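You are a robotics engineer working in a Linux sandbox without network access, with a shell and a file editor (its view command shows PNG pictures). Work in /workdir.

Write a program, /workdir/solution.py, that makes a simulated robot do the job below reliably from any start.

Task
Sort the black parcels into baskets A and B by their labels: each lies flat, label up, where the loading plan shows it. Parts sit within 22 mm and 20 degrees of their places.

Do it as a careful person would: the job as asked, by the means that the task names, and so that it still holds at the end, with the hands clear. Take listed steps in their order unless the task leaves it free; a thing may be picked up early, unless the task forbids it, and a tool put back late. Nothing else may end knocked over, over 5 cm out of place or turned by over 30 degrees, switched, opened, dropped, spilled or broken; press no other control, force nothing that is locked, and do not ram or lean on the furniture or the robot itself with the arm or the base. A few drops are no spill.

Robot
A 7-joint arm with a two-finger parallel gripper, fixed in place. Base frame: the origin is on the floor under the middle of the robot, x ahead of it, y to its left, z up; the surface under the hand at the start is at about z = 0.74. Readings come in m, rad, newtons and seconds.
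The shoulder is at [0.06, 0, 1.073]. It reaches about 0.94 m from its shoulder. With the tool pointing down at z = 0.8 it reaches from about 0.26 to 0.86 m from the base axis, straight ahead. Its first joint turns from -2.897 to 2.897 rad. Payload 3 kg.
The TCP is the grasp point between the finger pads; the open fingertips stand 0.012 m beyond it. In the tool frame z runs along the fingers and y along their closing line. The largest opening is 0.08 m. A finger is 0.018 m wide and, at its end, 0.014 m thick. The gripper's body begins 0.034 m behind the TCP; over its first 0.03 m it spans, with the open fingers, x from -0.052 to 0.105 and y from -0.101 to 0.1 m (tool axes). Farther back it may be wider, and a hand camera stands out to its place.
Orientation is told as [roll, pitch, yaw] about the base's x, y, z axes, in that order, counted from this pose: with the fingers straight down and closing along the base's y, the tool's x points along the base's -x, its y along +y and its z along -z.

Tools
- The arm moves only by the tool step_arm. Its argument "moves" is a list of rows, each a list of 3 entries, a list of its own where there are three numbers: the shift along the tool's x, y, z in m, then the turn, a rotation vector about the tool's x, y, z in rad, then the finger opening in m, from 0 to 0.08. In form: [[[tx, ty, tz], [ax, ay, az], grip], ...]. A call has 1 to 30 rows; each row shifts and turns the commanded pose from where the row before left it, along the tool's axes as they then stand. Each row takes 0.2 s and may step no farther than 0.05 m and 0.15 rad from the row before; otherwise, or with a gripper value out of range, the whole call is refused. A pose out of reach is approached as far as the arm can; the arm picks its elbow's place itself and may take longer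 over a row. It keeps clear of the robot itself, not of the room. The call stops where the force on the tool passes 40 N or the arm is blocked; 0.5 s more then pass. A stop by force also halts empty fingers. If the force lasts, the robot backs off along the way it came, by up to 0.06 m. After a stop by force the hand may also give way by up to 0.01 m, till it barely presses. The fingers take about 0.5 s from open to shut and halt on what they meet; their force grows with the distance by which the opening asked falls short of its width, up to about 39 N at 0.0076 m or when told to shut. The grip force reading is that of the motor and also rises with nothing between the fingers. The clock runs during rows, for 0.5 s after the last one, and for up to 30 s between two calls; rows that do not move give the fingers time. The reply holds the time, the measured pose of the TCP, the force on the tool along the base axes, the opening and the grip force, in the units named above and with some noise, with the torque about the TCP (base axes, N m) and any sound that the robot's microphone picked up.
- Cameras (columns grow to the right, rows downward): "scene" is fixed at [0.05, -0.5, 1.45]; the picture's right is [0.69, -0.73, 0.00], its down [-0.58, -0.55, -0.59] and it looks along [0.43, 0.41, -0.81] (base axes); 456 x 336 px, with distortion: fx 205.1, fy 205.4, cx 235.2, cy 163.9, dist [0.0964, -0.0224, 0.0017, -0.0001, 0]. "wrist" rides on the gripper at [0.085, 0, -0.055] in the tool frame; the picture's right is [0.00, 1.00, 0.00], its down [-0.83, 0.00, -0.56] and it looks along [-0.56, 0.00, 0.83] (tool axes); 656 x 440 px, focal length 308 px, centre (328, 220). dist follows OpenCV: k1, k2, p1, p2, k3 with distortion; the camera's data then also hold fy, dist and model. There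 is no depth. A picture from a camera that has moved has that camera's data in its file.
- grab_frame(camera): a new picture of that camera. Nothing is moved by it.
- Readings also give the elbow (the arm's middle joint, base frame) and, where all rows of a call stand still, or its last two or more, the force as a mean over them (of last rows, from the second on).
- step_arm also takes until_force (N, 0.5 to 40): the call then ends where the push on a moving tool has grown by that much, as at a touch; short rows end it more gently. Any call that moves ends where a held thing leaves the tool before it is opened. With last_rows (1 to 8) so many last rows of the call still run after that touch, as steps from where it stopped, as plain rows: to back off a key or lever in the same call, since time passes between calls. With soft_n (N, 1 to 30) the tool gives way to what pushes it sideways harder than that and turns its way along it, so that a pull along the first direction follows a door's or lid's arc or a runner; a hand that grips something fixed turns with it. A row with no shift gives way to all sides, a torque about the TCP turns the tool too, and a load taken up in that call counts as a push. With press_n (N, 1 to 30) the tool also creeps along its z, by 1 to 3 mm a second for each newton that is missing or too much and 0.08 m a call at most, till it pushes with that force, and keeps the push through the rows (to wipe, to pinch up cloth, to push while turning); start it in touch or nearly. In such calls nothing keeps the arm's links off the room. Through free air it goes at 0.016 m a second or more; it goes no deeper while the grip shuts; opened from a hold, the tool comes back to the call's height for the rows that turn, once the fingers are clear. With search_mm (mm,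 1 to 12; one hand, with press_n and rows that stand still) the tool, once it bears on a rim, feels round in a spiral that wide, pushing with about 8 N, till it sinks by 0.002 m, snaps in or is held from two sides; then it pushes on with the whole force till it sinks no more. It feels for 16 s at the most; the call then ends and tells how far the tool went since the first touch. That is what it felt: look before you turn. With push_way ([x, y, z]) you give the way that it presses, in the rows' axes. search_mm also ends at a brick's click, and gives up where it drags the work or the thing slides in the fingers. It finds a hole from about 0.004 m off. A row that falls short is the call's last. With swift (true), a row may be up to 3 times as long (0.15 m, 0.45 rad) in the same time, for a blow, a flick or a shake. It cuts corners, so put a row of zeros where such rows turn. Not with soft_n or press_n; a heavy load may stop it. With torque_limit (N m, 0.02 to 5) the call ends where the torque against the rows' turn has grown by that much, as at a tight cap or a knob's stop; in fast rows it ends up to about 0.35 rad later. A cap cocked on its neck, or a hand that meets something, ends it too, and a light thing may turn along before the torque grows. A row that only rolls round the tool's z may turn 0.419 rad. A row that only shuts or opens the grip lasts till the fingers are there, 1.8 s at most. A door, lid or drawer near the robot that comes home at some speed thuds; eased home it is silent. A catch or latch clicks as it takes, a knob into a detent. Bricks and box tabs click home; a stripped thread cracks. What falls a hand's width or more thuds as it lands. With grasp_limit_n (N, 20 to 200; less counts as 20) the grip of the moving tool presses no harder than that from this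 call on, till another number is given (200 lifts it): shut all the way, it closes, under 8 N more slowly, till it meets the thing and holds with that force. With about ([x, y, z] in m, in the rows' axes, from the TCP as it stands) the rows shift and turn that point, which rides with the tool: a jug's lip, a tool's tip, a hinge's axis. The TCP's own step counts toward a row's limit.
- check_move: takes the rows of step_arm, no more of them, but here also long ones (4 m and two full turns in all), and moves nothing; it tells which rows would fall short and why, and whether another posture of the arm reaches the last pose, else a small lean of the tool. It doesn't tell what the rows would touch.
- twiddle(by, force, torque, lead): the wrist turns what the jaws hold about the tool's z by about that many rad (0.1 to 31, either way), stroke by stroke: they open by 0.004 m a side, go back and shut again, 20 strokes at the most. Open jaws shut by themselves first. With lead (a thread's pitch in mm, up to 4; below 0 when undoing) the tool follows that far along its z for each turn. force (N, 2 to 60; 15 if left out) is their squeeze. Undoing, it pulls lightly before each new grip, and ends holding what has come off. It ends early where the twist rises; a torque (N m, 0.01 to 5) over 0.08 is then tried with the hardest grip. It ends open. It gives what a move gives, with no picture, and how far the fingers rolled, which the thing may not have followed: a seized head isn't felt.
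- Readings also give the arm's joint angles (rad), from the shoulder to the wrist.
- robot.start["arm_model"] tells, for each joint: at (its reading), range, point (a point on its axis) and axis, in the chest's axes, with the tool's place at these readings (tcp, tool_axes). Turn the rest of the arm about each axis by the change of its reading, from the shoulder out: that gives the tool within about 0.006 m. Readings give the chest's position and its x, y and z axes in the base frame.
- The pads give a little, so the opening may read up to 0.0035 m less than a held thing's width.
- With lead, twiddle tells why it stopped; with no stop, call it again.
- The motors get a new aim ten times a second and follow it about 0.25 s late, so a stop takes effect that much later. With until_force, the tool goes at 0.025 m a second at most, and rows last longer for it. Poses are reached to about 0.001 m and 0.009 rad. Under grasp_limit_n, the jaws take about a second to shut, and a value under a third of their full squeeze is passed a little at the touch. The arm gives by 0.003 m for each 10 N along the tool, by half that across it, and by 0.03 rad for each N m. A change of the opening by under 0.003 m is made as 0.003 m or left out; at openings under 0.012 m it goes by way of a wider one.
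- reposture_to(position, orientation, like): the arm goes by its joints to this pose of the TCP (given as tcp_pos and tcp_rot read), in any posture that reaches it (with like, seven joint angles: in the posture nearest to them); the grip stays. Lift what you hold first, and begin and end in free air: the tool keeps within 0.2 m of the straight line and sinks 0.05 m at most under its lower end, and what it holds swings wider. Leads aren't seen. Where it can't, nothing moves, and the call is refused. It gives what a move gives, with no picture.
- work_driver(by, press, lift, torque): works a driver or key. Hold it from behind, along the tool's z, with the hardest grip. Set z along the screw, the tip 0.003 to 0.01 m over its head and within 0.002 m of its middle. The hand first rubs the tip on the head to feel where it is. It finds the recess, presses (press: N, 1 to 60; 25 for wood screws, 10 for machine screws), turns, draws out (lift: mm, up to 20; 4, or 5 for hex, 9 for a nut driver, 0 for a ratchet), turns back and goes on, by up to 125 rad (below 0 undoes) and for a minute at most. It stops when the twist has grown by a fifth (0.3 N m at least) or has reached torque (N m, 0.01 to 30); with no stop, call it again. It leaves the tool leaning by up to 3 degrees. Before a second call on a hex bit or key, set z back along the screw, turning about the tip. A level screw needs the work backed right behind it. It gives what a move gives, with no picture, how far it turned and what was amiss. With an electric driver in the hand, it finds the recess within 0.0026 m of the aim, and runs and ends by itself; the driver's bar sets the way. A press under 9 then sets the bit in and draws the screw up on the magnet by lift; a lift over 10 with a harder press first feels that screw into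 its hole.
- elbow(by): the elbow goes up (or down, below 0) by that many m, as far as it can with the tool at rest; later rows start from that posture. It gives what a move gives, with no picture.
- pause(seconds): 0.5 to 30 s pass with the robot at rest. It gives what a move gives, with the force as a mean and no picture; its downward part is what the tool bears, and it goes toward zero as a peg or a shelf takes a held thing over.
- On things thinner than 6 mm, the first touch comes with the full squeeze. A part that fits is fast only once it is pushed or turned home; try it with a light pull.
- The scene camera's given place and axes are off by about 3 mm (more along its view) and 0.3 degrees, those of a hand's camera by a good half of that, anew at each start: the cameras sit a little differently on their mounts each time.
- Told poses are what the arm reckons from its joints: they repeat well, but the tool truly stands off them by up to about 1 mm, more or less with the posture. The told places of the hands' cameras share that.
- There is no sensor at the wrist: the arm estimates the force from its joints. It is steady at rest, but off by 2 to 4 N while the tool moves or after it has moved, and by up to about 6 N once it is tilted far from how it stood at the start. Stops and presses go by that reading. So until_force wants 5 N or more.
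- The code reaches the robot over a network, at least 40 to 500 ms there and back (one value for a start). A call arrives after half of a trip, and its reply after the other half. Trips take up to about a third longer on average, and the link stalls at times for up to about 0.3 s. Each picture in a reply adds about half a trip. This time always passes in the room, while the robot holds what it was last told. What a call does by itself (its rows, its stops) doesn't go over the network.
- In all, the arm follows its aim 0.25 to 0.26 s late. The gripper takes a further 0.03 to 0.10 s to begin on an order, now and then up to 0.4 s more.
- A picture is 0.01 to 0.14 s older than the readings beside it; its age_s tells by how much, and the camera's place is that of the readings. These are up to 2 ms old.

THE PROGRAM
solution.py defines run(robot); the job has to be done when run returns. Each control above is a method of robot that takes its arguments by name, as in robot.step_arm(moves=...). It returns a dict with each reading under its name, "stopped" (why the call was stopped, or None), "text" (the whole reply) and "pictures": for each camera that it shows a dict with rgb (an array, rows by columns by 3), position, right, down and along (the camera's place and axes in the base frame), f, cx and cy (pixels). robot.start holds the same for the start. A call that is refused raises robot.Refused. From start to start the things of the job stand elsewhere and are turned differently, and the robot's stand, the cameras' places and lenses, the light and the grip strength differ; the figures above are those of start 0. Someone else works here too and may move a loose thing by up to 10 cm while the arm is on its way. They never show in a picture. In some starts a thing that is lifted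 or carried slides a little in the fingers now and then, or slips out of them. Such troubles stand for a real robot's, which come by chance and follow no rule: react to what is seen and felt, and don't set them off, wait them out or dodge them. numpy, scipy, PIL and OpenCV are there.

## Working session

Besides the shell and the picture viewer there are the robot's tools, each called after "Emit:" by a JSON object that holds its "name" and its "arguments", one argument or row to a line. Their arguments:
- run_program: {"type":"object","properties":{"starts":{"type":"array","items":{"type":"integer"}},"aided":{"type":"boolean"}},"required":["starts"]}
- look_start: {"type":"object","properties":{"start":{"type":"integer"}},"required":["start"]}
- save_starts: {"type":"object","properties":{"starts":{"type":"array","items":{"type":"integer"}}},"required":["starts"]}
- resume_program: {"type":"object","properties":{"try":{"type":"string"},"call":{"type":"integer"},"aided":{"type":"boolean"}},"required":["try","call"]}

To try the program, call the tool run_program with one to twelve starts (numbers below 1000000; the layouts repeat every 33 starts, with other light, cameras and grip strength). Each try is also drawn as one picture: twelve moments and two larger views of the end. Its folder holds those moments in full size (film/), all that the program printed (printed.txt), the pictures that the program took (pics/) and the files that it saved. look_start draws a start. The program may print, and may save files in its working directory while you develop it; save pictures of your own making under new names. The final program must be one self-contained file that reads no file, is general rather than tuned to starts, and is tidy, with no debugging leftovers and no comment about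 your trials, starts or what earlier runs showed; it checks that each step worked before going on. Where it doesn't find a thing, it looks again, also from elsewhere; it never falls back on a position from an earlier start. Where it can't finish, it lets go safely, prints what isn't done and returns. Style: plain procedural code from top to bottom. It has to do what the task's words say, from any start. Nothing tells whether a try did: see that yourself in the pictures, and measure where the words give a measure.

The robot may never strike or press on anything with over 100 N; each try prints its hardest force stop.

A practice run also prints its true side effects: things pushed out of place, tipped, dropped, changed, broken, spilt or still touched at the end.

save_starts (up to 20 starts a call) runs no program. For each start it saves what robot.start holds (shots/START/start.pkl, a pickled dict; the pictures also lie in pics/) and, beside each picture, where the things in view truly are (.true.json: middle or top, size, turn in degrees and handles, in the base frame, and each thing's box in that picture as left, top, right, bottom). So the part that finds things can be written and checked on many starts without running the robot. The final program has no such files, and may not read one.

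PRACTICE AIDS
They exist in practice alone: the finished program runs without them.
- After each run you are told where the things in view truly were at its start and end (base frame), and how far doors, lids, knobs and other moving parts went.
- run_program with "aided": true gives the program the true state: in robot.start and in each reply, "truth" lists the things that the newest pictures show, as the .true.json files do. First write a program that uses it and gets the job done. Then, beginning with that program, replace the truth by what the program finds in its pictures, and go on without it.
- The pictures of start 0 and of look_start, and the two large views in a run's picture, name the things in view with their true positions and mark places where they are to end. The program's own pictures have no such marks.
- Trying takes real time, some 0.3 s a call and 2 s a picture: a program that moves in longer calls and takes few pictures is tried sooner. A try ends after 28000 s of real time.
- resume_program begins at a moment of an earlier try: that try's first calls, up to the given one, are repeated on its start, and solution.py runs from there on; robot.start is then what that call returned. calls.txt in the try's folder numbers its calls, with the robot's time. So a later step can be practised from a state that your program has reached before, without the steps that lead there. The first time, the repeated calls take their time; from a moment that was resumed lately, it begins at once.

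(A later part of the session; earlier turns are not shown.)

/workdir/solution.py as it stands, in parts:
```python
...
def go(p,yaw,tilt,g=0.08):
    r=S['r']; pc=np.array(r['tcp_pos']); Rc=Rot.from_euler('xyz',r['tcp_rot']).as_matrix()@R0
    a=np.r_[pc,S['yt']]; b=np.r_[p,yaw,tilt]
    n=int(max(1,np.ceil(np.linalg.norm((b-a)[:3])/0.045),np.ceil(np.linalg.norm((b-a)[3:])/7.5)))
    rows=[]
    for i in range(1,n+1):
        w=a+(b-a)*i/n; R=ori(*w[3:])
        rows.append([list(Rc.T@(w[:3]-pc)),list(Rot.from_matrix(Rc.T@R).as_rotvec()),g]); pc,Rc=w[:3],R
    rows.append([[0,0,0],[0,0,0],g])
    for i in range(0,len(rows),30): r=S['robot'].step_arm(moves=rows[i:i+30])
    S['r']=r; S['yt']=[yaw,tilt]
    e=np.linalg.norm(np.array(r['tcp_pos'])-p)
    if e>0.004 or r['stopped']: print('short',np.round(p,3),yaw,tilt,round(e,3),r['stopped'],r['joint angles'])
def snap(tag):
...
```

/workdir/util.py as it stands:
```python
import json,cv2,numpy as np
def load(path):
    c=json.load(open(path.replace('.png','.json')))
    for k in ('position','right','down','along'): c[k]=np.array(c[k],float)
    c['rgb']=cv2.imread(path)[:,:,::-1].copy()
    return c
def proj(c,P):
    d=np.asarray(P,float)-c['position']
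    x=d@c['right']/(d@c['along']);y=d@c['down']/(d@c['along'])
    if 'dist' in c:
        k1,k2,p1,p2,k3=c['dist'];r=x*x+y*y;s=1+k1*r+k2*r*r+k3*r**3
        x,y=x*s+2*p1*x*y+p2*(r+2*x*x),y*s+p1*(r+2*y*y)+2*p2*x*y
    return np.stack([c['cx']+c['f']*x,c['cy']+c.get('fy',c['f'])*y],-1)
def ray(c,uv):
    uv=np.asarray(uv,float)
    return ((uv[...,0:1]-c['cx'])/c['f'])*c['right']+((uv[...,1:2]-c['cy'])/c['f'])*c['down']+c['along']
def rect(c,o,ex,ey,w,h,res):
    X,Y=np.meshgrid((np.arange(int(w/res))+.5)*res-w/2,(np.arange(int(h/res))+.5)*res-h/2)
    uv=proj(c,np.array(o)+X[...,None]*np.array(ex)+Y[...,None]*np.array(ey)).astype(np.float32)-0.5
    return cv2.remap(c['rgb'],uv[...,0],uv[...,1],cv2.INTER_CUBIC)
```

View /workdir/v/a.png

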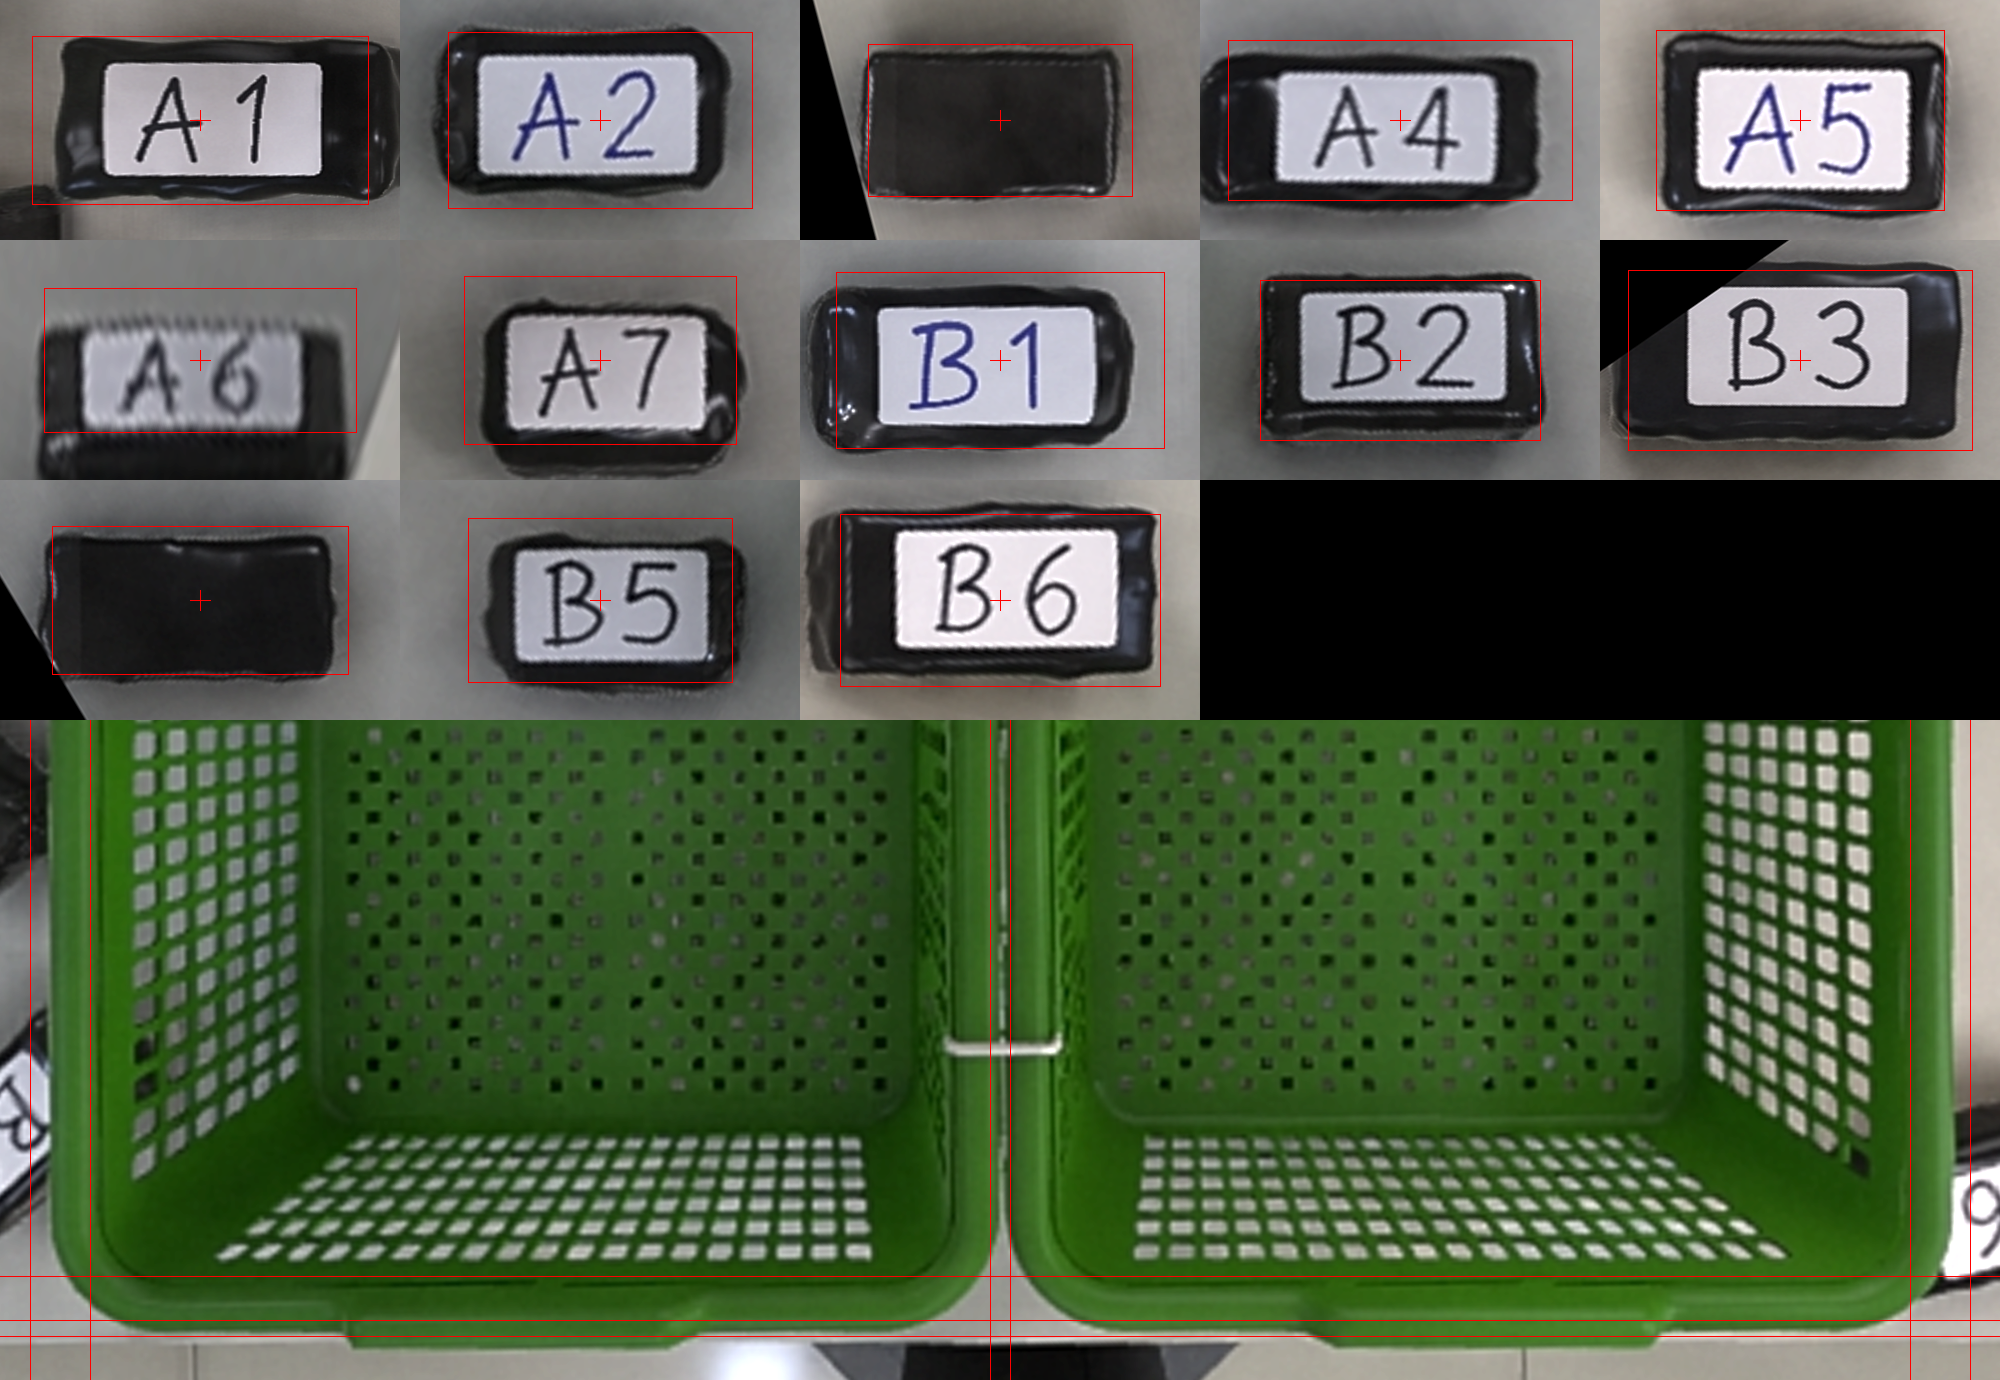

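```bash
cd /workdir; mkdir -p src; cat > src/10_head.py <<'EOF'
"""Sorts the black parcels into baskets A and B as the loading plan shows them.

The robot finds the baskets, reads the plan and surveys the table with its hand
camera. It then loads one parcel after the other, end rows first. The hand is too
wide to reach the ends of a basket, so a parcel for an end row is set down in the
middle and pushed home. A parcel that cannot be gripped is dragged clear, and one
whose label is not up is turned over in quarter turns.

Lengths are in metres and angles in degrees.
"""
from itertools import combinations, product
from types import SimpleNamespace as Record

import cv2
import numpy as np
from scipy.optimize import least_squares, linear_sum_assignment
from scipy.spatial.transform import Rotation

TABLE = 0.74
UP = np.array([0.0, 0.0, 1.0])

# The two baskets stand side by side. In their frame u runs across both of them to
# the right, v away from the robot and the origin lies on the table between them.
BASKET_PITCH = 0.245
BASKET_FLOOR = TABLE + 0.003
BASKET_TOP = TABLE + 0.089
RIM_EDGE = TABLE + 0.082
RIM_HALF = np.array([0.120, 0.150])
MOUTH_HALF = np.array([0.109, 0.139])
FLOOR_HALF = np.array([0.097, 0.126])
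RIM_CORNER = 0.032

CAMERA_ON_TOOL = np.array([0.085, 0.0, -0.055])
TOOL_DOWN = np.diag([-1.0, 1.0, -1.0])
FINGER_TIP = 0.012
FINGER_THICK = 0.0145
WIDEST = 0.08

EOF
cat > src/20_geom.py <<'EOF'

# ---------------------------------------------------------------- geometry

def wrap(angle, period=360):
    return (angle + period / 2) % period - period / 2


def heading(vector):
    return np.degrees(np.arctan2(vector[1], vector[0]))


def direction(yaw):
    return np.array([np.cos(np.radians(yaw)), np.sin(np.radians(yaw)), 0.0])


def turned(yaw):
    return np.column_stack([direction(yaw), direction(yaw + 90), UP])


def unit(vector):
    return vector / np.linalg.norm(vector, axis=-1, keepdims=True)


def at_height(point, z):
    return np.array([point[0], point[1], z])


def grid(*axes):
    return np.stack(np.meshgrid(*axes, indexing="ij"), -1).reshape(-1, len(axes))


def box_corners(low, high):
    return grid(*zip(low, high))


def rounded_distance(points, half, radius):
    """Signed distance of plane points from a rectangle with rounded corners."""
    q = np.abs(points) - half + radius
    return np.linalg.norm(np.maximum(q, 0), axis=-1) + np.minimum(q.max(-1), 0) - radius


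def rounded_outline(half, radius, step):
    """Points along a rectangle with rounded corners, and their outward normals."""
    core = np.asarray(half) - radius
    points, normals = [], []
    for axis, sign in product((0, 1), (-1, 1)):
        for along in np.arange(-core[1 - axis], core[1 - axis], step):
            points.append(np.roll([sign * core[axis], along], axis))
            normals.append(np.roll([sign, 0.0], axis))
    for angle in np.arange(1, 360, np.degrees(step / radius)):
        normals.append(direction(angle)[:2])
        points.append(np.sign(normals[-1]) * core)
    return np.array(points) + radius * np.array(normals), np.array(normals)


# ---------------------------------------------------------------- pictures

def make_view(picture):
    rgb = np.asarray(picture["rgb"], np.float32)
    smooth = cv2.GaussianBlur(rgb, (0, 0), 0.8)
    return Record(
        position=np.array(picture["position"], float),
        axes=np.array([picture[key] for key in ("right", "down", "along")], float),
        focus=np.array([picture["f"], picture.get("fy", picture["f"])]),
        centre=np.array([picture["cx"], picture["cy"]]) - 0.5,
        distortion=picture.get("dist"),
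        grey=rgb[..., :2].mean(-1),
        bright=smooth.max(-1),
        green=smooth[..., 1] - np.maximum(smooth[..., 0], smooth[..., 2]),
        hidden=np.zeros(rgb.shape[:2], np.uint8))


def project(view, points):
    """Pixels of base frame points; those beside or behind the camera fall far outside."""
    local = (np.asarray(points) - view.position) @ view.axes.T
    flat = local[..., :2] / np.maximum(local[..., 2:], 1e-3)
    if view.distortion is not None:
        square = np.minimum((flat ** 2).sum(-1, keepdims=True), 4.0)
        flat = flat * (1 + view.distortion[0] * square + view.distortion[1] * square ** 2)
    return np.clip(view.centre + view.focus * flat, -2e4, 2e4)


def rays(view, pixels):
    return (np.asarray(pixels) - view.centre) / view.focus @ view.axes[:2] + view.axes[2]


def on_level(view, pixels, z):
    sight = rays(view, pixels)
    return view.position + sight * (z - view.position[2]) / np.minimum(sight[..., 2:], -1e-3)


def sample(image, pixels, outside=0.0):
    flat = np.asarray(pixels, np.float32).reshape(-1, 2)
    padded = np.pad(flat, ((0, -len(flat) % 512 + 512), (0, 0))).reshape(-1, 512, 2)
    values = cv2.remap(image, padded, None, cv2.INTER_LINEAR, borderValue=outside)
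    return values.ravel()[:len(flat)].reshape(np.shape(pixels)[:-1])


def triangulate(views, pixels):
    """The points that the views show at these pixels, and the worst miss in pixels."""
    sight = np.array([unit(rays(view, seen)) for view, seen in zip(views, pixels)])
    across = np.eye(3) - sight[..., :, None] * sight[..., None, :]
    pull = np.einsum("vpij,vj->pi", across, [view.position for view in views])
    points = np.linalg.solve(across.sum(0) + 1e-9 * np.eye(3), pull[..., None])[..., 0]
    return points, max(np.abs(project(view, points) - seen).max() for view, seen in zip(views, pixels))


def falling_edges(image, pixels, normals, reach):
    """Where the image falls most steeply along each normal, and the levels on both sides."""
    steps = np.arange(-reach - 2, reach + 2.01, 0.5)
    profile = sample(image, pixels[:, None] + steps[:, None] * normals[:, None])
    fall = np.maximum(profile[:, 2:-6] + profile[:, 3:-5] - profile[:, 5:-3] - profile[:, 6:-2], 1e-3)
    steps = steps[4:-4]
    peak = np.argmax(fall * (1 - 0.4 * (steps / reach) ** 2), axis=1)
    weight = fall ** 2 * (np.abs(steps - steps[peak, None]) < 1.3)
    rows = np.arange(len(peak))
    return (weight @ steps) / weight.sum(1), profile[rows, peak], profile[rows, peak + 8]


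def fit_quad(image, outline):
    """The four sharp corners of a bright four-sided patch, clockwise in the picture."""
    hull = cv2.convexHull(outline).astype(np.float32)
    if len(hull) < 4:
        return None
    quad = cv2.approxPolyN(hull, 4).reshape(-1, 2).astype(float)
    if len(quad) != 4 or cv2.contourArea(outline) < 0.7 * cv2.contourArea(np.float32(quad)):
        return None
    if cv2.contourArea(np.float32(quad), True) < 0:
        quad = quad[::-1]
    for reach in (3.0, 1.5):
        lines = []
        for start, end in zip(quad, np.roll(quad, -1, 0)):
            if np.linalg.norm(end - start) < 6:
                return None
            normals = np.tile(unit(end - start)[::-1] * [1, -1], (16, 1))
            points = np.linspace(start, end, 22)[3:-3]
            points += falling_edges(image, points, normals, reach)[0][:, None] * normals
            dx, dy, x, y = cv2.fitLine(np.float32(points), cv2.DIST_L1, 0, 0.01, 0.01).ravel()
            lines.append([dy, -dx, dx * y - dy * x])
        meet = np.cross(np.roll(lines, 1, 0), lines)
        if np.abs(meet[:, 2]).min() < 0.2:
            return None
        quad = (meet[:, :2] / meet[:, 2:]).astype(float)
    return quad


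def straightened(image, quad, width, height):
    frame = np.float32([[0, 0], [width, 0], [width, height], [0, height]]) - 0.5
    return cv2.warpPerspective(image, cv2.getPerspectiveTransform(np.float32(quad), frame), (width, height))

EOF
cat > src/30_read.py <<'EOF'

# ---------------------------------------------------------------- reading

def glyph_shape(ink):
    """Stroke directions of one character over a coarse grid, whatever its place, size and slant."""
    m = cv2.moments(ink)
    if m["m00"] < 1 or m["mu02"] < 1:
        return np.zeros(4 * 6 * 5, np.float32)
    slant = np.clip(m["mu11"] / m["mu02"], -0.3, 0.1)
    tall = np.sqrt(m["mu02"] / m["m00"])
    wide = np.sqrt(max(m["mu20"] - 2 * slant * m["mu11"] + slant ** 2 * m["mu02"], 0) / m["m00"])
    sx, sy = max(wide, 0.4 * tall) / 6.5, tall / 8.5
    warp = np.array([[sx, slant * sy, 0], [0, sy, 0]])
    warp[:, 2] = np.array([m["m10"], m["m01"]]) / m["m00"] - warp[:, :2] @ [14.5, 17.5]
    image = cv2.warpAffine(ink, warp, (30, 36), flags=cv2.INTER_LINEAR | cv2.WARP_INVERSE_MAP)
    dy, dx = np.gradient(cv2.GaussianBlur(image, (0, 0), 1.0))
    strength, angle = np.hypot(dx, dy), np.arctan2(dy, dx)
    planes = np.dstack([strength * np.maximum(np.cos(2 * angle - k * np.pi / 2), 0) for k in range(4)])
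    cells = cv2.resize(cv2.GaussianBlur(np.float32(planes), (0, 0), 1.8), (5, 6), interpolation=cv2.INTER_AREA)
    shape = cells.ravel() ** 0.7
    return unit(shape - shape.mean())


def draw_alphabet():
    """Shapes of the letters and digits in several fonts, weights and slants."""
    alphabet = {}
    fonts = (cv2.FONT_HERSHEY_SIMPLEX, cv2.FONT_HERSHEY_COMPLEX, cv2.FONT_HERSHEY_SCRIPT_SIMPLEX)
    for char, font, weight, slant in product("AB123456789", fonts, (3, 6), (0, 0.15, 0.3)):
        if char.isdigit() or font == cv2.FONT_HERSHEY_SIMPLEX:
            ink = cv2.putText(np.zeros((80, 90), np.uint8), char, (15, 62), font, 2, 255, weight, cv2.LINE_AA)
            ink = cv2.warpAffine(np.float32(ink) / 255, np.array([[1, -slant, 40 * slant], [0, 1, 0]]), (90, 80))
            alphabet.setdefault(char, []).append(glyph_shape(ink))
    return {char: np.array(shapes) for char, shapes in alphabet.items()}


ALPHABET = draw_alphabet()


def likeness(ink):
    shape = glyph_shape(ink)
    return {char: float((shapes @ shape).max()) for char, shapes in ALPHABET.items()}


def ink_of(paper):
    """How dark the strokes on a straightened piece of paper are, from 0 to 1."""
    blank = cv2.morphologyEx(cv2.GaussianBlur(paper, (0, 0), 1.0), cv2.MORPH_CLOSE, np.ones((15, 15)))
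    ink = (1 - paper / np.maximum(blank, 1))[4:-4, 5:-5]
    return np.float32(np.clip(ink / max(np.percentile(ink, 97), 0.12) - 0.25, 0, 0.75) / 0.75)


def score_codes(image, quad, codes):
    """How well each code of a letter and a digit fits the label whose top left corner is quad[0]."""
    ink = ink_of(straightened(image, quad, 100, 56))
    rows, columns = np.indices(ink.shape)
    cuts = [columns + slant * (rows - 24) - x for slant in (0, 0.1, 0.2) for x in range(38, 58, 2)]
    cut = min(cuts, key=lambda c: (ink * np.exp(-c ** 2 / 12)).sum() + 0.02 * abs(c[24, 47]))
    letter, digit = likeness(ink * (cut < 0)), likeness(ink * (cut >= 0))
    return np.array([(letter[code[0]] + digit[code[1]]) / 2 for code in codes])


def find_labels(view, codes):
    """The legible labels in a view: for each code its corners from the top left on, clockwise."""
    quads = []
    white = np.where(view.green < 0.15 * view.bright, cv2.GaussianBlur(view.grey, (0, 0), 0.6), 0)
    for level in np.percentile(white, 99.5) * np.arange(0.3, 0.95, 0.07):
        outlines, tree = cv2.findContours(np.uint8(white > level), cv2.RETR_CCOMP, cv2.CHAIN_APPROX_SIMPLE)
        for outline, links in zip(outlines, tree[0] if outlines else ()):
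            middle = outline.mean((0, 1))
            if links[3] >= 0 or not 300 < cv2.contourArea(outline) < 45000:
                continue
            if any(cv2.pointPolygonTest(np.float32(quad), middle, False) > 0 for quad in quads):
                continue
            quad = fit_quad(view.grey, outline)
            if quad is not None and framed_in_black(view, quad):
                quads.append(quad)
    labels = {}
    for quad in quads:
        scores = np.array([score_codes(view.grey, np.roll(quad, -k, 0), codes) for k in range(4)])
        turn, index = np.unravel_index(scores.argmax(), scores.shape)
        second, best = np.sort(scores.ravel())[-2:]
        if best > 0.6 and best > second + 0.02 and best > labels.get(codes[index], (0,))[0]:
            labels[codes[index]] = best, np.roll(quad, -turn, 0)
    return {code: quad for code, (_, quad) in labels.items()}


def framed_in_black(view, quad):
    """Whether the quad is in plain sight and is light paper with an edge all round, mostly against black."""
    sides = np.roll(quad, -1, 0) - quad
    points = (quad + np.linspace(0.08, 0.92, 10)[:, None, None] * sides).reshape(-1, 2)
    normals = np.tile(unit(sides)[:, ::-1] * [1, -1], (10, 1))
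    if sample(view.hidden, points + 2 * normals, 1).any():
        return False
    shift, paper, frame = falling_edges(view.grey, points, normals, 2.0)
    return (np.mean((np.abs(shift) < 1.2) & (frame < 0.9 * paper)) > 0.8
            and np.mean(frame < 0.55 * paper) > 0.5)

EOF
cat > lib.py <<'EOF'
import glob,os,pickle,json,sys
_src=''.join(open(f).read() for f in sorted(glob.glob('/workdir/src/*.py')))
open('/workdir/built.py','w').write(_src)
from built import *
import built
from util import load
SIZES=dict(A1=(.084,.042,.023),A2=(.076,.044,.032),A3=(.066,.038,.025),A4=(.086,.04,.028),A5=(.072,.045,.021),A6=(.078,.036,.029),A7=(.068,.042,.034),B1=(.082,.044,.03),B2=(.07,.04,.027),B3=(.086,.045,.021),B4=(.074,.037,.026),B5=(.066,.041,.031),B6=(.08,.043,.024))
CODES=list(SIZES)
def truth_of(entries):
    T={}
    for e in entries:
        for t in e.get('truth') or []:
            if 'parcel' in t['name']:
                T[[k for k,v in SIZES.items() if sorted(v)==sorted(t['size'])][0]]=t
            else: T[t['name']]=t
    return T
EOF
cat > t_lab.py <<'EOF'
from lib import *
import time
for s in (3,9,0):
    D=pickle.load(open(f'runs/008_start{s}/data.pkl','rb'))['log']; T=truth_of(D)
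    for e in D:
        if e['tag'] in('plan',): continue
        v=make_view(e['cam']); t=time.time(); L=find_labels(v,CODES); t=time.time()-t
        out=[]
        for c,q in L.items():
            sc=score_codes(v.grey,q,CODES); o=np.sort(sc)
            ok=''
            if T:
                P=on_level(v,q,TABLE+SIZES[c][2]-.002); d=np.linalg.norm(P.mean(0)[:2]-T[c]['centre'][:2]); ok='' if d<.008 else '!!WRONG'
            out.append(f'{c}{ok}:{o[-1]:.2f}/{o[-1]-o[-2]:.2f}')
        miss=[c for c in CODES if T and T[c]['tilt']==0 and c not in L and (np.abs(project(v,T[c]['centre'])-[328,160])<[290,130]).all()]
        print(s,e['tag'],f'{t:.2f}s',' '.join(out),'MISS',miss)
EOF
python3 t_lab.py
```

```text
Traceback (most recent call last):
  File "/workdir/t_lab.py", line 1, in <module>
    from lib import *
  File "/workdir/lib.py", line 4, in <module>
    from built import *
  File "/workdir/built.py", line 224, in <module>
    ALPHABET = draw_alphabet()
  File "/workdir/built.py", line 219, in draw_alphabet
    ink = cv2.warpAffine(np.float32(ink) / 255, np.array([[1, -slant, 40 * slant], [0, 1, 0]]), (90, 80))
cv2.error: OpenCV(4.12.0) /io/opencv/modules/imgproc/src/imgwarp.cpp:2729: error: (-215:Assertion failed) (M0.type() == CV_32F || M0.type() == CV_64F) && M0.rows == 2 && M0.cols == 3 in function 'warpAffine'
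```

```bash
cd /workdir; sed -i 's/np.array(\[\[1, -slant, 40 \* slant\], \[0, 1, 0\]\])/np.float32([[1, -slant, 40 * slant], [0, 1, 0]])/' src/30_read.py; python3 t_lab.py
```

```text
3 basket 0.18s A2:0.89/0.24 B3:0.79/0.09 B2:0.83/0.13 B6:0.83/0.07 A6:0.80/0.07 B5:0.86/0.07 MISS []
3 basket 0.16s A2:0.89/0.24 B2:0.84/0.13 B3:0.78/0.09 B6:0.84/0.07 B5:0.86/0.07 MISS []
3 side 0.17s B6!!WRONG:0.98/0.07 B3:0.77/0.09 A7:0.86/0.15 MISS []
3 side 0.14s B3:0.79/0.09 A1:0.91/0.17 A7:0.81/0.14 MISS []
3 side 0.12s B6:0.83/0.07 A5:0.88/0.07 A1:0.90/0.17 MISS []
3 side 0.11s A5:0.91/0.09 B6:0.82/0.07 A1:0.90/0.17 B3:0.78/0.09 MISS []
3 above 0.11s B6:0.83/0.07 A5:0.89/0.08 B3:0.79/0.09 A1:0.88/0.16 MISS []
3 close 0.08s A5:0.89/0.08 MISS []
3 side 0.17s A5!!WRONG:0.96/0.08 A7!!WRONG:0.94/0.16 A6:0.68/0.06 MISS []
3 side 0.19s A6:0.83/0.06 A4:0.78/0.10 B5:0.85/0.09 MISS []
3 side 0.28s A4:0.90/0.24 B1:0.79/0.20 B2:0.90/0.26 B5:0.80/0.09 A2:0.92/0.26 MISS []
3 side 0.14s A2:0.73/0.18 B2:0.80/0.21 B5:0.85/0.08 MISS ['B1']
3 above 0.12s B1:0.79/0.25 A4:0.86/0.19 B2:0.90/0.25 A6:0.75/0.05 A2:0.85/0.23 MISS []
3 close 0.09s A6!!WRONG:0.60/0.03 B1:0.85/0.26 MISS []
9 basket 0.21s A7!!WRONG:0.94/0.14 B6:0.85/0.08 B5:0.85/0.07 A2:0.90/0.25 MISS ['B2']
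9 basket 0.17s B6:0.79/0.08 A2:0.90/0.25 MISS ['B2']
9 side 0.11s B6!!WRONG:0.98/0.07 A7:0.84/0.12 A1:0.90/0.17 MISS []
9 side 0.11s B3:0.79/0.10 A1:0.91/0.18 A7:0.80/0.10 MISS []
9 side 0.08s B6:0.74/0.07 B3:0.79/0.09 A5:0.89/0.07 MISS []
9 side 0.12s A5:0.90/0.08 A1:0.91/0.17 MISS ['B6']
9 above 0.07s A1:0.89/0.18 A7:0.74/0.06 MISS ['B3']
9 close 0.08s A1:0.89/0.18 MISS ['B3']
9 side 0.14s A5!!WRONG:0.96/0.08 A6:0.82/0.07 A7!!WRONG:0.95/0.14 B5:0.85/0.08 A4:0.75/0.07 MISS []
9 side 0.08s A6:0.81/0.06 A4:0.92/0.25 B5:0.86/0.10 MISS []
9 side 0.08s B1:0.77/0.20 B2:0.90/0.26 MISS ['A2']
9 side 0.11s A2:0.92/0.25 B2:0.79/0.11 B1:0.87/0.27 B5:0.85/0.08 MISS []
9 above 0.10s B2:0.91/0.24 B1:0.85/0.27 A4:0.76/0.15 MISS []
9 close 0.06s B1:0.85/0.26 MISS []
0 basket 0.21s A6:0.67/0.07 B2:0.92/0.26 B5:0.88/0.09 B6:0.84/0.08 A2:0.91/0.25 MISS []
0 basket 0.19s B2:0.80/0.11 B5:0.88/0.09 B6:0.79/0.10 A2:0.89/0.25 MISS []
0 side 0.11s A7:0.83/0.12 MISS []
0 side 0.07s A1:0.90/0.17 B3:0.78/0.09 A7:0.84/0.13 MISS []
0 side 0.09s A5:0.88/0.06 B6:0.82/0.07 A1:0.91/0.17 B3:0.78/0.09 MISS []
0 side 0.08s A5:0.85/0.08 B6:0.82/0.07 B3:0.77/0.09 MISS []
0 side 0.16s A7:0.93/0.14 A4:0.92/0.20 A6:0.97/0.07 A5:0.96/0.08 MISS []
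0 side 0.10s A4:0.89/0.21 B5:0.61/0.04 A6:0.84/0.07 B1:0.64/0.06 MISS []
0 side 0.10s B1:0.84/0.26 B2:0.90/0.25 A2:0.90/0.21 MISS []
0 side 0.13s A2:0.91/0.24 B2:0.90/0.24 A6:0.83/0.07 B5:0.77/0.07 B1:0.84/0.25 MISS []
```

```bash
cd /workdir; cat > t_cal.py <<'EOF'
from lib import *
import copy
def corrected(v,x):
    w=copy.copy(v); w.position=v.position+x[:3]@v.axes; w.axes=Rotation.from_rotvec(x[3:]).as_matrix()@v.axes; return w
for s in (3,9,0):
    D=pickle.load(open(f'runs/008_start{s}/data.pkl','rb'))['log']; T=truth_of(D)
    obs={}
    for e in D:
        if e['tag'] in('plan',): continue
        v=make_view(e['cam'])
        for c,q in find_labels(v,CODES).items():
            if .72<score_codes(v.grey,q,CODES).max()<.928: obs.setdefault(c,[]).append((v,q))
    obs={c:o for c,o in obs.items() if len(o)>1}
    def res(x):
        r=[]
        for c,o in obs.items():
            vs=[corrected(v,x) for v,_ in o]; P,_=triangulate(vs,[q for _,q in o])
            r+= [(project(v,P)-q).ravel() for v,(_,q) in zip(vs,o)]
        return np.r_[np.concatenate(r)/.6,x[:3]/.002,x[3:]/.003]
    sol=least_squares(res,np.zeros(6),x_scale=.002,loss='soft_l1')
    print(s,'rms',res(np.zeros(6)).std()*.6,res(sol.x).std()*.6,(sol.x*1000).round(1))
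    for x in (np.zeros(6),sol.x):
      for c,o in sorted(obs.items()):
        P,m=triangulate([corrected(v,x) for v,_ in o],[q for _,q in o])
        t=T.get(c,dict(centre=P.mean(0),yaw=0))
        print('  ',c,len(o),f'miss {m:.1f}','dxy',((P.mean(0)-t['centre'])[:2]*1000).round(1),'dz %.1f'%((P[:,2].mean()-TABLE-SIZES[c][2])*1000),'zspread %.1f'%(np.ptp(P[:,2])*1000),'size',(np.linalg.norm([(P[1]+P[2]-P[0]-P[3])/2,(P[0]+P[1]-P[2]-P[3])/2],axis=1)*1000).round(1),'dyaw %.1f'%wrap(heading(P[1]+P[2]-P[0]-P[3])-t['yaw']))
      print()
EOF
python3 t_cal.py
```

```text
3 rms 1.111501517064614 0.9266168592295578 [-1.6  0.   0.6  1.6 -5.5  3.3]
   A1 4 miss 1.2 dxy [-1.1 -1.2] dz 0.5 zspread 0.7 size [54.8 28.3] dyaw -0.4
   A2 5 miss 3.8 dxy [-0.1 -1.6] dz -2.3 zspread 0.5 size [56.  29.8] dyaw -0.2
   A4 3 miss 2.3 dxy [ 0.6 -0.2] dz -2.2 zspread 3.9 size [58.9 27.4] dyaw -0.2
   A5 4 miss 2.0 dxy [-1.6 -1.6] dz 1.4 zspread 3.7 size [52.9 29.5] dyaw -0.7
   A6 3 miss 1.1 dxy [ 0.6 -2. ] dz -0.8 zspread 0.3 size [55.  24.4] dyaw -0.6
   A7 2 miss 0.6 dxy [ 0.1 -0.7] dz -2.9 zspread 1.5 size [49.8 29. ] dyaw -0.7
   B1 3 miss 6.6 dxy [-1.7 -0.7] dz 0.0 zspread 11.2 size [55.9 30.3] dyaw -0.2
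   B2 5 miss 5.1 dxy [-0.4 -1.4] dz -0.5 zspread 5.5 size [52.3 27.5] dyaw 0.4
   B3 6 miss 1.5 dxy [-1.  -3.1] dz 1.7 zspread 0.6 size [54.5 29.6] dyaw -0.4
   B5 5 miss 4.2 dxy [ 0.3 -1.4] dz -3.2 zspread 1.2 size [47.8 28. ] dyaw -0.6
   B6 5 miss 2.7 dxy [-0.5 -1.8] dz 2.3 zspread 2.5 size [55.  29.4] dyaw -0.9

   A1 4 miss 0.4 dxy [-1.  -0.8] dz 0.4 zspread 0.6 size [54.8 28.2] dyaw -0.1
   A2 5 miss 2.9 dxy [-0.5 -1.2] dz -1.6 zspread 0.5 size [55.8 29.7] dyaw 0.0
   A4 3 miss 2.4 dxy [0.8 0.4] dz -2.6 zspread 3.6 size [58.9 27.4] dyaw 0.1
   A5 4 miss 1.9 dxy [-0.7 -1.2] dz 1.0 zspread 3.6 size [52.8 29.4] dyaw -0.5
   A6 3 miss 0.7 dxy [-0.5 -1.3] dz 0.4 zspread 0.1 size [54.9 24.3] dyaw -0.3
   A7 2 miss 0.3 dxy [-0.2 -0.9] dz -2.0 zspread 1.6 size [49.5 28.8] dyaw -0.5
   B1 3 miss 6.0 dxy [-0.9 -1.1] dz -0.7 zspread 11.5 size [55.8 30.4] dyaw 0.1
   B2 5 miss 4.5 dxy [-0.1 -1.1] dz 0.1 zspread 5.7 size [52.1 27.5] dyaw 0.7
   B3 6 miss 0.4 dxy [-0.8 -1.8] dz 0.5 zspread 0.5 size [54.6 29.7] dyaw -0.2
   B5 5 miss 4.7 dxy [-0.3 -0.8] dz -2.3 zspread 1.6 size [47.6 27.9] dyaw -0.4
   B6 5 miss 1.4 dxy [-0.1 -0.9] dz 0.6 zspread 2.2 size [55.1 29.5] dyaw -0.7

9 rms 1.102861998245319 0.8797361637099057 [ 0.8  1.9  1.7 -0.1  1.4  0.5]
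   A1 5 miss 3.7 dxy [-1.6 -1.6] dz -0.8 zspread 0.5 size [55.  28.5] dyaw 0.0
   A2 3 miss 0.7 dxy [-2.7 -1.5] dz 1.7 zspread 0.9 size [54.3 29.5] dyaw 0.2
   A4 3 miss 3.2 dxy [-2.  -0.8] dz -1.7 zspread 4.5 size [56.9 27.1] dyaw -0.2
   A5 2 miss 0.3 dxy [-2.6 -0.2] dz 2.5 zspread 10.6 size [52.6 30.7] dyaw -0.5
   A6 2 miss 0.3 dxy [-2.6 -1.5] dz 0.4 zspread 0.2 size [54.8 24.4] dyaw -0.0
   A7 3 miss 2.1 dxy [-1.7 -0.5] dz -3.1 zspread 2.0 size [50.7 28.9] dyaw -0.5
   B1 4 miss 5.6 dxy [-3.2 -0.7] dz -0.8 zspread 3.2 size [55.3 30.1] dyaw 0.8
   B2 3 miss 2.5 dxy [-2.9 -1.1] dz 0.4 zspread 6.8 size [52.1 25.8] dyaw -0.4
   B3 2 miss 0.4 dxy [-3.6 -0.3] dz 3.1 zspread 0.7 size [54.2 29.4] dyaw -0.4
   B5 4 miss 1.0 dxy [-2.9 -0.4] dz -0.7 zspread 0.6 size [48.2 27.7] dyaw -0.0
   B6 3 miss 4.8 dxy [-1.8 -1. ] dz 4.2 zspread 11.4 size [53.9 32.4] dyaw -0.6

   A1 5 miss 0.7 dxy [-0.8 -0.6] dz 0.5 zspread 0.7 size [54.5 28.2] dyaw -0.1
   A2 3 miss 0.2 dxy [-0.9 -0.4] dz -1.4 zspread 0.7 size [54.5 29.7] dyaw 0.3
   A4 3 miss 3.1 dxy [ 0.2 -0.5] dz -2.1 zspread 4.5 size [56.9 27.1] dyaw -0.2
   A5 2 miss 0.2 dxy [-0.2  0. ] dz 2.5 zspread 10.6 size [52.2 30.5] dyaw -0.5
   A6 2 miss 0.2 dxy [ 0.3 -1.1] dz -0.8 zspread 0.2 size [54.8 24.5] dyaw -0.0
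   A7 3 miss 0.5 dxy [-0.9 -0.6] dz -2.0 zspread 2.0 size [50.3 28.6] dyaw -0.4
   B1 4 miss 5.6 dxy [-1.  -0.8] dz -0.6 zspread 3.2 size [55.  29.9] dyaw 0.8
   B2 3 miss 2.4 dxy [-0.6  0.3] dz 1.1 zspread 6.7 size [51.7 25.6] dyaw -0.4
   B3 2 miss 0.2 dxy [-1.2 -0.2] dz 0.5 zspread 0.7 size [54.6 29.5] dyaw -0.4
   B5 4 miss 0.4 dxy [-0.6  0.1] dz -2.5 zspread 0.5 size [48.3 27.8] dyaw -0.0
   B6 3 miss 4.8 dxy [ 0.2 -0.8] dz 2.9 zspread 11.3 size [53.8 32.3] dyaw -0.6

0 rms 3940.936866983939 110.0339089008711 [  26.4 -473.5 -117.7 1062.2  527.6  213.9]
   A1 2 miss 0.6 dxy [0. 0.] dz 3.0 zspread 0.6 size [54.5 28.5] dyaw -101.2
   A2 4 miss 1.5 dxy [0. 0.] dz 0.8 zspread 1.2 size [54.8 29.7] dyaw 26.1
   A4 2 miss 20387.9 dxy [0. 0.] dz 402.2 zspread 53.9 size [61.9 14.4] dyaw -17.7
   A5 2 miss 2.0 dxy [0. 0.] dz 1.5 zspread 1.1 size [52.5 30.5] dyaw 79.3
   A6 2 miss 0.7 dxy [0. 0.] dz 2.3 zspread 4.0 size [54.2 22.9] dyaw -114.0
   A7 2 miss 0.2 dxy [0. 0.] dz 0.0 zspread 0.8 size [50.2 28.8] dyaw -153.9
   B1 2 miss 0.3 dxy [0. 0.] dz 0.5 zspread 0.5 size [54.8 30. ] dyaw -137.6
   B2 4 miss 3.9 dxy [0. 0.] dz 3.6 zspread 3.4 size [51.4 28. ] dyaw -81.7
   B3 3 miss 0.5 dxy [0. 0.] dz 3.2 zspread 0.6 size [54.6 29.7] dyaw 15.4
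   B5 3 miss 2.2 dxy [0. 0.] dz 0.8 zspread 6.7 size [49.7 27.1] dyaw -76.0
   B6 4 miss 3.2 dxy [0. 0.] dz 1.5 zspread 1.8 size [56.  29.1] dyaw 12.0

   A1 2 miss 384.4 dxy [0. 0.] dz 267.8 zspread 14.6 size [39.5 10.7] dyaw -78.7
   A2 4 miss 98.0 dxy [0. 0.] dz 301.9 zspread 51.2 size [54.  33.1] dyaw 52.9
   A4 2 miss 244.0 dxy [0. 0.] dz 194.7 zspread 17.3 size [22.2  7.9] dyaw 144.2
   A5 2 miss 53.0 dxy [0. 0.] dz 314.1 zspread 57.2 size [58.  41.3] dyaw 28.9
   A6 2 miss 93.2 dxy [0. 0.] dz 304.1 zspread 25.4 size [44.6 17.7] dyaw -101.1
   A7 2 miss 9.5 dxy [0. 0.] dz 180.3 zspread 14.1 size [18.6 12. ] dyaw -54.8
   B1 2 miss 31.2 dxy [0. 0.] dz 69.5 zspread 54.8 size [93.3 44.9] dyaw -119.1
   B2 4 miss 89.9 dxy [0. 0.] dz 180.0 zspread 76.3 size [73.1 28.8] dyaw -123.2
   B3 3 miss 471.1 dxy [0. 0.] dz 273.0 zspread 30.5 size [32.1 19.1] dyaw 78.4
   B5 3 miss 20.2 dxy [0. 0.] dz 317.0 zspread 54.6 size [47.5 28. ] dyaw -104.6
   B6 4 miss 322.6 dxy [0. 0.] dz 329.0 zspread 24.2 size [43.5 24.3] dyaw 32.4
```

```bash
cd /workdir; cat > src/40_arm.py <<'EOF'

# ---------------------------------------------------------------- moving the arm
# A pose is [x, y, z, yaw, tilt]. At tilt 0 the fingers point down and close across
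# direction(yaw), with the camera behind them. A positive tilt raises the camera.

def tool_axes(pose):
    sine, cosine = np.sin(np.radians(pose[4])), np.cos(np.radians(pose[4]))
    return turned(pose[3]) @ np.array([[cosine, 0, sine], [0, 1, 0], [-sine, 0, cosine]]) @ TOOL_DOWN


def make_pose(point, yaw, tilt=0.0):
    """A pose whose yaw is counted the way round that the last joint can follow."""
    middle = heading(point) + 45
    return np.array([*point, middle + wrap(yaw - middle), tilt])


def shifted(pose, shift):
    return pose + np.r_[shift, 0, 0]


def raised(pose, z):
    return shifted(pose, (z - pose[2]) * UP)


def between(start, goal, step, turn):
    """Evenly spaced poses after start, up to and including goal."""
    count = max(np.linalg.norm(goal[:3] - start[:3]) / step, np.linalg.norm(goal[3:] - start[3:]) / turn)
    return np.linspace(start, goal, max(int(np.ceil(count)), 1) + 1)[1:]


def wrist_of(job, pose):
    """Where the wrist joint lies when it is as near to the shoulder as it can be."""
    forward = tool_axes(pose)[:, 2]
    hub = pose[:3] - 0.207 * forward
    inward = job.shoulder - hub
    return hub + 0.088 * unit(inward - (inward @ forward) * forward)


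def in_reach(job, pose):
    """A quick test of the arm's length and of the last joint's range."""
    stretch = np.linalg.norm(wrist_of(job, pose) - job.shoulder)
    return 0.27 < stretch < 0.70 and -122 < pose[3] - heading(pose) < 198


def note_reading(job, reading):
    job.reading = reading
    job.axes = Rotation.from_euler("xyz", reading["tcp_rot"]).as_matrix() @ TOOL_DOWN
    yaw = heading(job.axes[:, 1]) - 90
    tilt = np.degrees(np.arctan2(job.axes[2, 0], -job.axes[2, 2]))
    job.pose = np.r_[reading["tcp_pos"], job.pose[3] + wrap(yaw - job.pose[3]), tilt]


def rows_through(job, poses, largest_turn=0.14):
    rows, point, axes = [], job.pose[:3], job.axes
    for pose in poses:
        turn = Rotation.from_matrix(axes.T @ tool_axes(pose)).as_rotvec()
        parts = int(np.linalg.norm(turn) / largest_turn) + 1
        for _ in range(parts):
            rows.append([(axes.T @ (pose[:3] - point) / parts).tolist(), (turn / parts).tolist(), job.opening])
            axes = axes @ Rotation.from_rotvec(turn / parts).as_matrix()
        point = pose[:3]
    return rows


def arm_can_follow(job, path):
    """Asks the robot whether it would get through these poses from where it stands."""
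    poses = [pose for start, goal in zip([job.pose, *path], path) for pose in between(start, goal, 1.0, 50)]
    try:
        reply = job.robot.check_move(moves=rows_through(job, poses, 1.0))
    except job.robot.Refused:
        return False
    return "row " not in str(reply.get("would fall short", ""))


def move(job, path, step=0.04, **limits):
    """Goes through the poses in straight lines, resting at each. Tells whether it arrived."""
    poses = []
    for start, goal in zip([job.pose, *path], path):
        poses += [*between(start, goal, step, 7), goal]
    rows = rows_through(job, poses)
    for first in range(0, len(rows), 30):
        chunk = rows[first:first + 30]
        job.pose[3] = poses[min(first + 30, len(poses)) - 1][3]
        note_reading(job, job.robot.step_arm(moves=chunk, **limits))
        if job.reading["stopped"]:
            return False
    return np.linalg.norm(job.pose[:3] - path[-1][:3]) < 0.005


def feel_down(job, pose):
    """Sinks slowly towards the pose until something is touched. Tells how far above it that was."""
    move(job, [pose], step=0.005, until_force=6)
    return job.pose[2] - pose[2]


def set_fingers(job, opening):
    job.opening = float(np.clip(opening, 0, WIDEST))
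    still = [[0, 0, 0], [0, 0, 0], job.opening]
    note_reading(job, job.robot.step_arm(moves=[still], grasp_limit_n=GRIP_FORCE))

EOF
sed -i 's/^WIDEST = 0.08/WIDEST = 0.08\nGRIP_FORCE = 22/' src/10_head.py
cat > build.sh <<'EOF'
#!/bin/bash
cd /workdir; cat src/*.py "$@" > solution.py; python3 -c "import ast;ast.parse(open('solution.py').read())"
EOF
chmod +x build.sh; mkdir -p dev; cat > dev/collect2.py <<'EOF'

import pickle
def run(robot):
    job=Record(robot=robot,pose=np.zeros(5),opening=0.08,shoulder=np.array([0.06,0,1.073])); note_reading(job,robot.start)
    log=[]
    def snap(tag):
        r=robot.grab_frame(camera='wrist'); log.append(dict(tag=tag,cam=r['pictures']['wrist'],truth=r.get('truth'),opening=job.reading['opening'],pose=job.pose.copy())); return r.get('truth')
    def look(target,yaw,tilt,d,tag):
        while True:
            A=tool_axes(make_pose(target,yaw,tilt)); ray=A@unit(np.array([-0.56,0,0.83])-0.16*np.array([-0.83,0,-0.56]))
            pose=make_pose(target-d*ray-A@CAMERA_ON_TOOL,yaw,tilt)
            if np.linalg.norm(wrist_of(job,pose)-job.shoulder)<0.67: break
            tilt-=5
        ok=arm_can_follow(job,[pose]); ok2=move(job,[pose])
        print(tag,pose.round(2),ok,ok2,job.reading['joint angles'])
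        return snap(tag)
    v=make_view(robot.start['pictures']['scene']); P=grid(np.arange(-1,1,.01),np.arange(-1,1,.01),[.79]); uv=project(v,P)
    o=np.median(P[sample(v.green,uv)>.25*(sample(v.bright,uv)+8)],0)
    T=look(at_height(o,.8),heading(o),34,0.38,'basket')
    b=[t for t in T if t['name']=='double basket'][0]; B=turned(b['yaw']); W=lambda u,v,z: at_height(b['centre'],TABLE)+B@[u,v,z]; a=b['yaw']+90
    print(repr(robot.check_move(moves=[[[0,0,0.01],[0,0,0],0.08]])['text']))
    look(W(0,0,.08),a,30,0.33,'basket')
    look(W(0.10,0,.08),a-80,15,0.24,'basket')
    look(W(-0.10,0,.08),a+80,15,0.24,'basket')
    look(W(0,0.3,.13),a+14,-18,0.36,'plan')
    look(W(0,0.3,.13),a-14,-26,0.40,'plan')
    for s in (1,-1):
        for u,v_,y,t in ((.40,-.04,25,30),(.40,-.02,-25,10),(.38,.20,-15,0),(.40,.18,15,10)):
            look(W(s*u,v_,.02),a-s*y,t,0.32,'side')
    def bk():
        t=[t for t in job.reading['truth'] if t['name']=='double basket']; return (B.T@(np.array(t[0]['centre'])-b['centre'])).round(4)[:2],t[0]['yaw']-b['yaw']
    for u,yaw in ((-0.1225+0.045,a-90),(0.1225-0.045,a+90),(-0.1225-0.045,a+90),(0.1225+0.045,a-90)):
        p=make_pose(W(u,0,0.14),yaw); print('col',u,arm_can_follow(job,[p,raised(p,0.76)]),move(job,[p]),job.reading['joint angles']); snap('hover')
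        print('   ',move(job,[raised(p,0.80)]),feel_down(job,raised(p,0.762)),job.reading['joint angles'],bk())
        move(job,[p])
    if PROBE:
        set_fingers(job,0.03)
        for d,lo,hi in ((B[:,1],0.030,0.046),(-B[:,1],0.030,0.046),(B[:,0],0.004,0.022)):
            move(job,[raised(p,0.762)]); base=bk(); print('probe',d.round(2),base)
            for x in np.arange(lo,hi,0.002):
                move(job,[shifted(raised(p,0.762),d*x)],step=0.005); print('  ',round(x,3),(B.T@(job.pose[:3]-W(u,0,0))).round(4),bk())
                if np.abs(bk()[0]-base[0]).max()>0.0015: break
        move(job,[raised(p,0.762),p])
    pickle.dump(dict(log=log,start=robot.start),open('data.pkl','wb'))
PROBE=True
EOF
./build.sh dev/collect2.py
```

```text
(no output)
```

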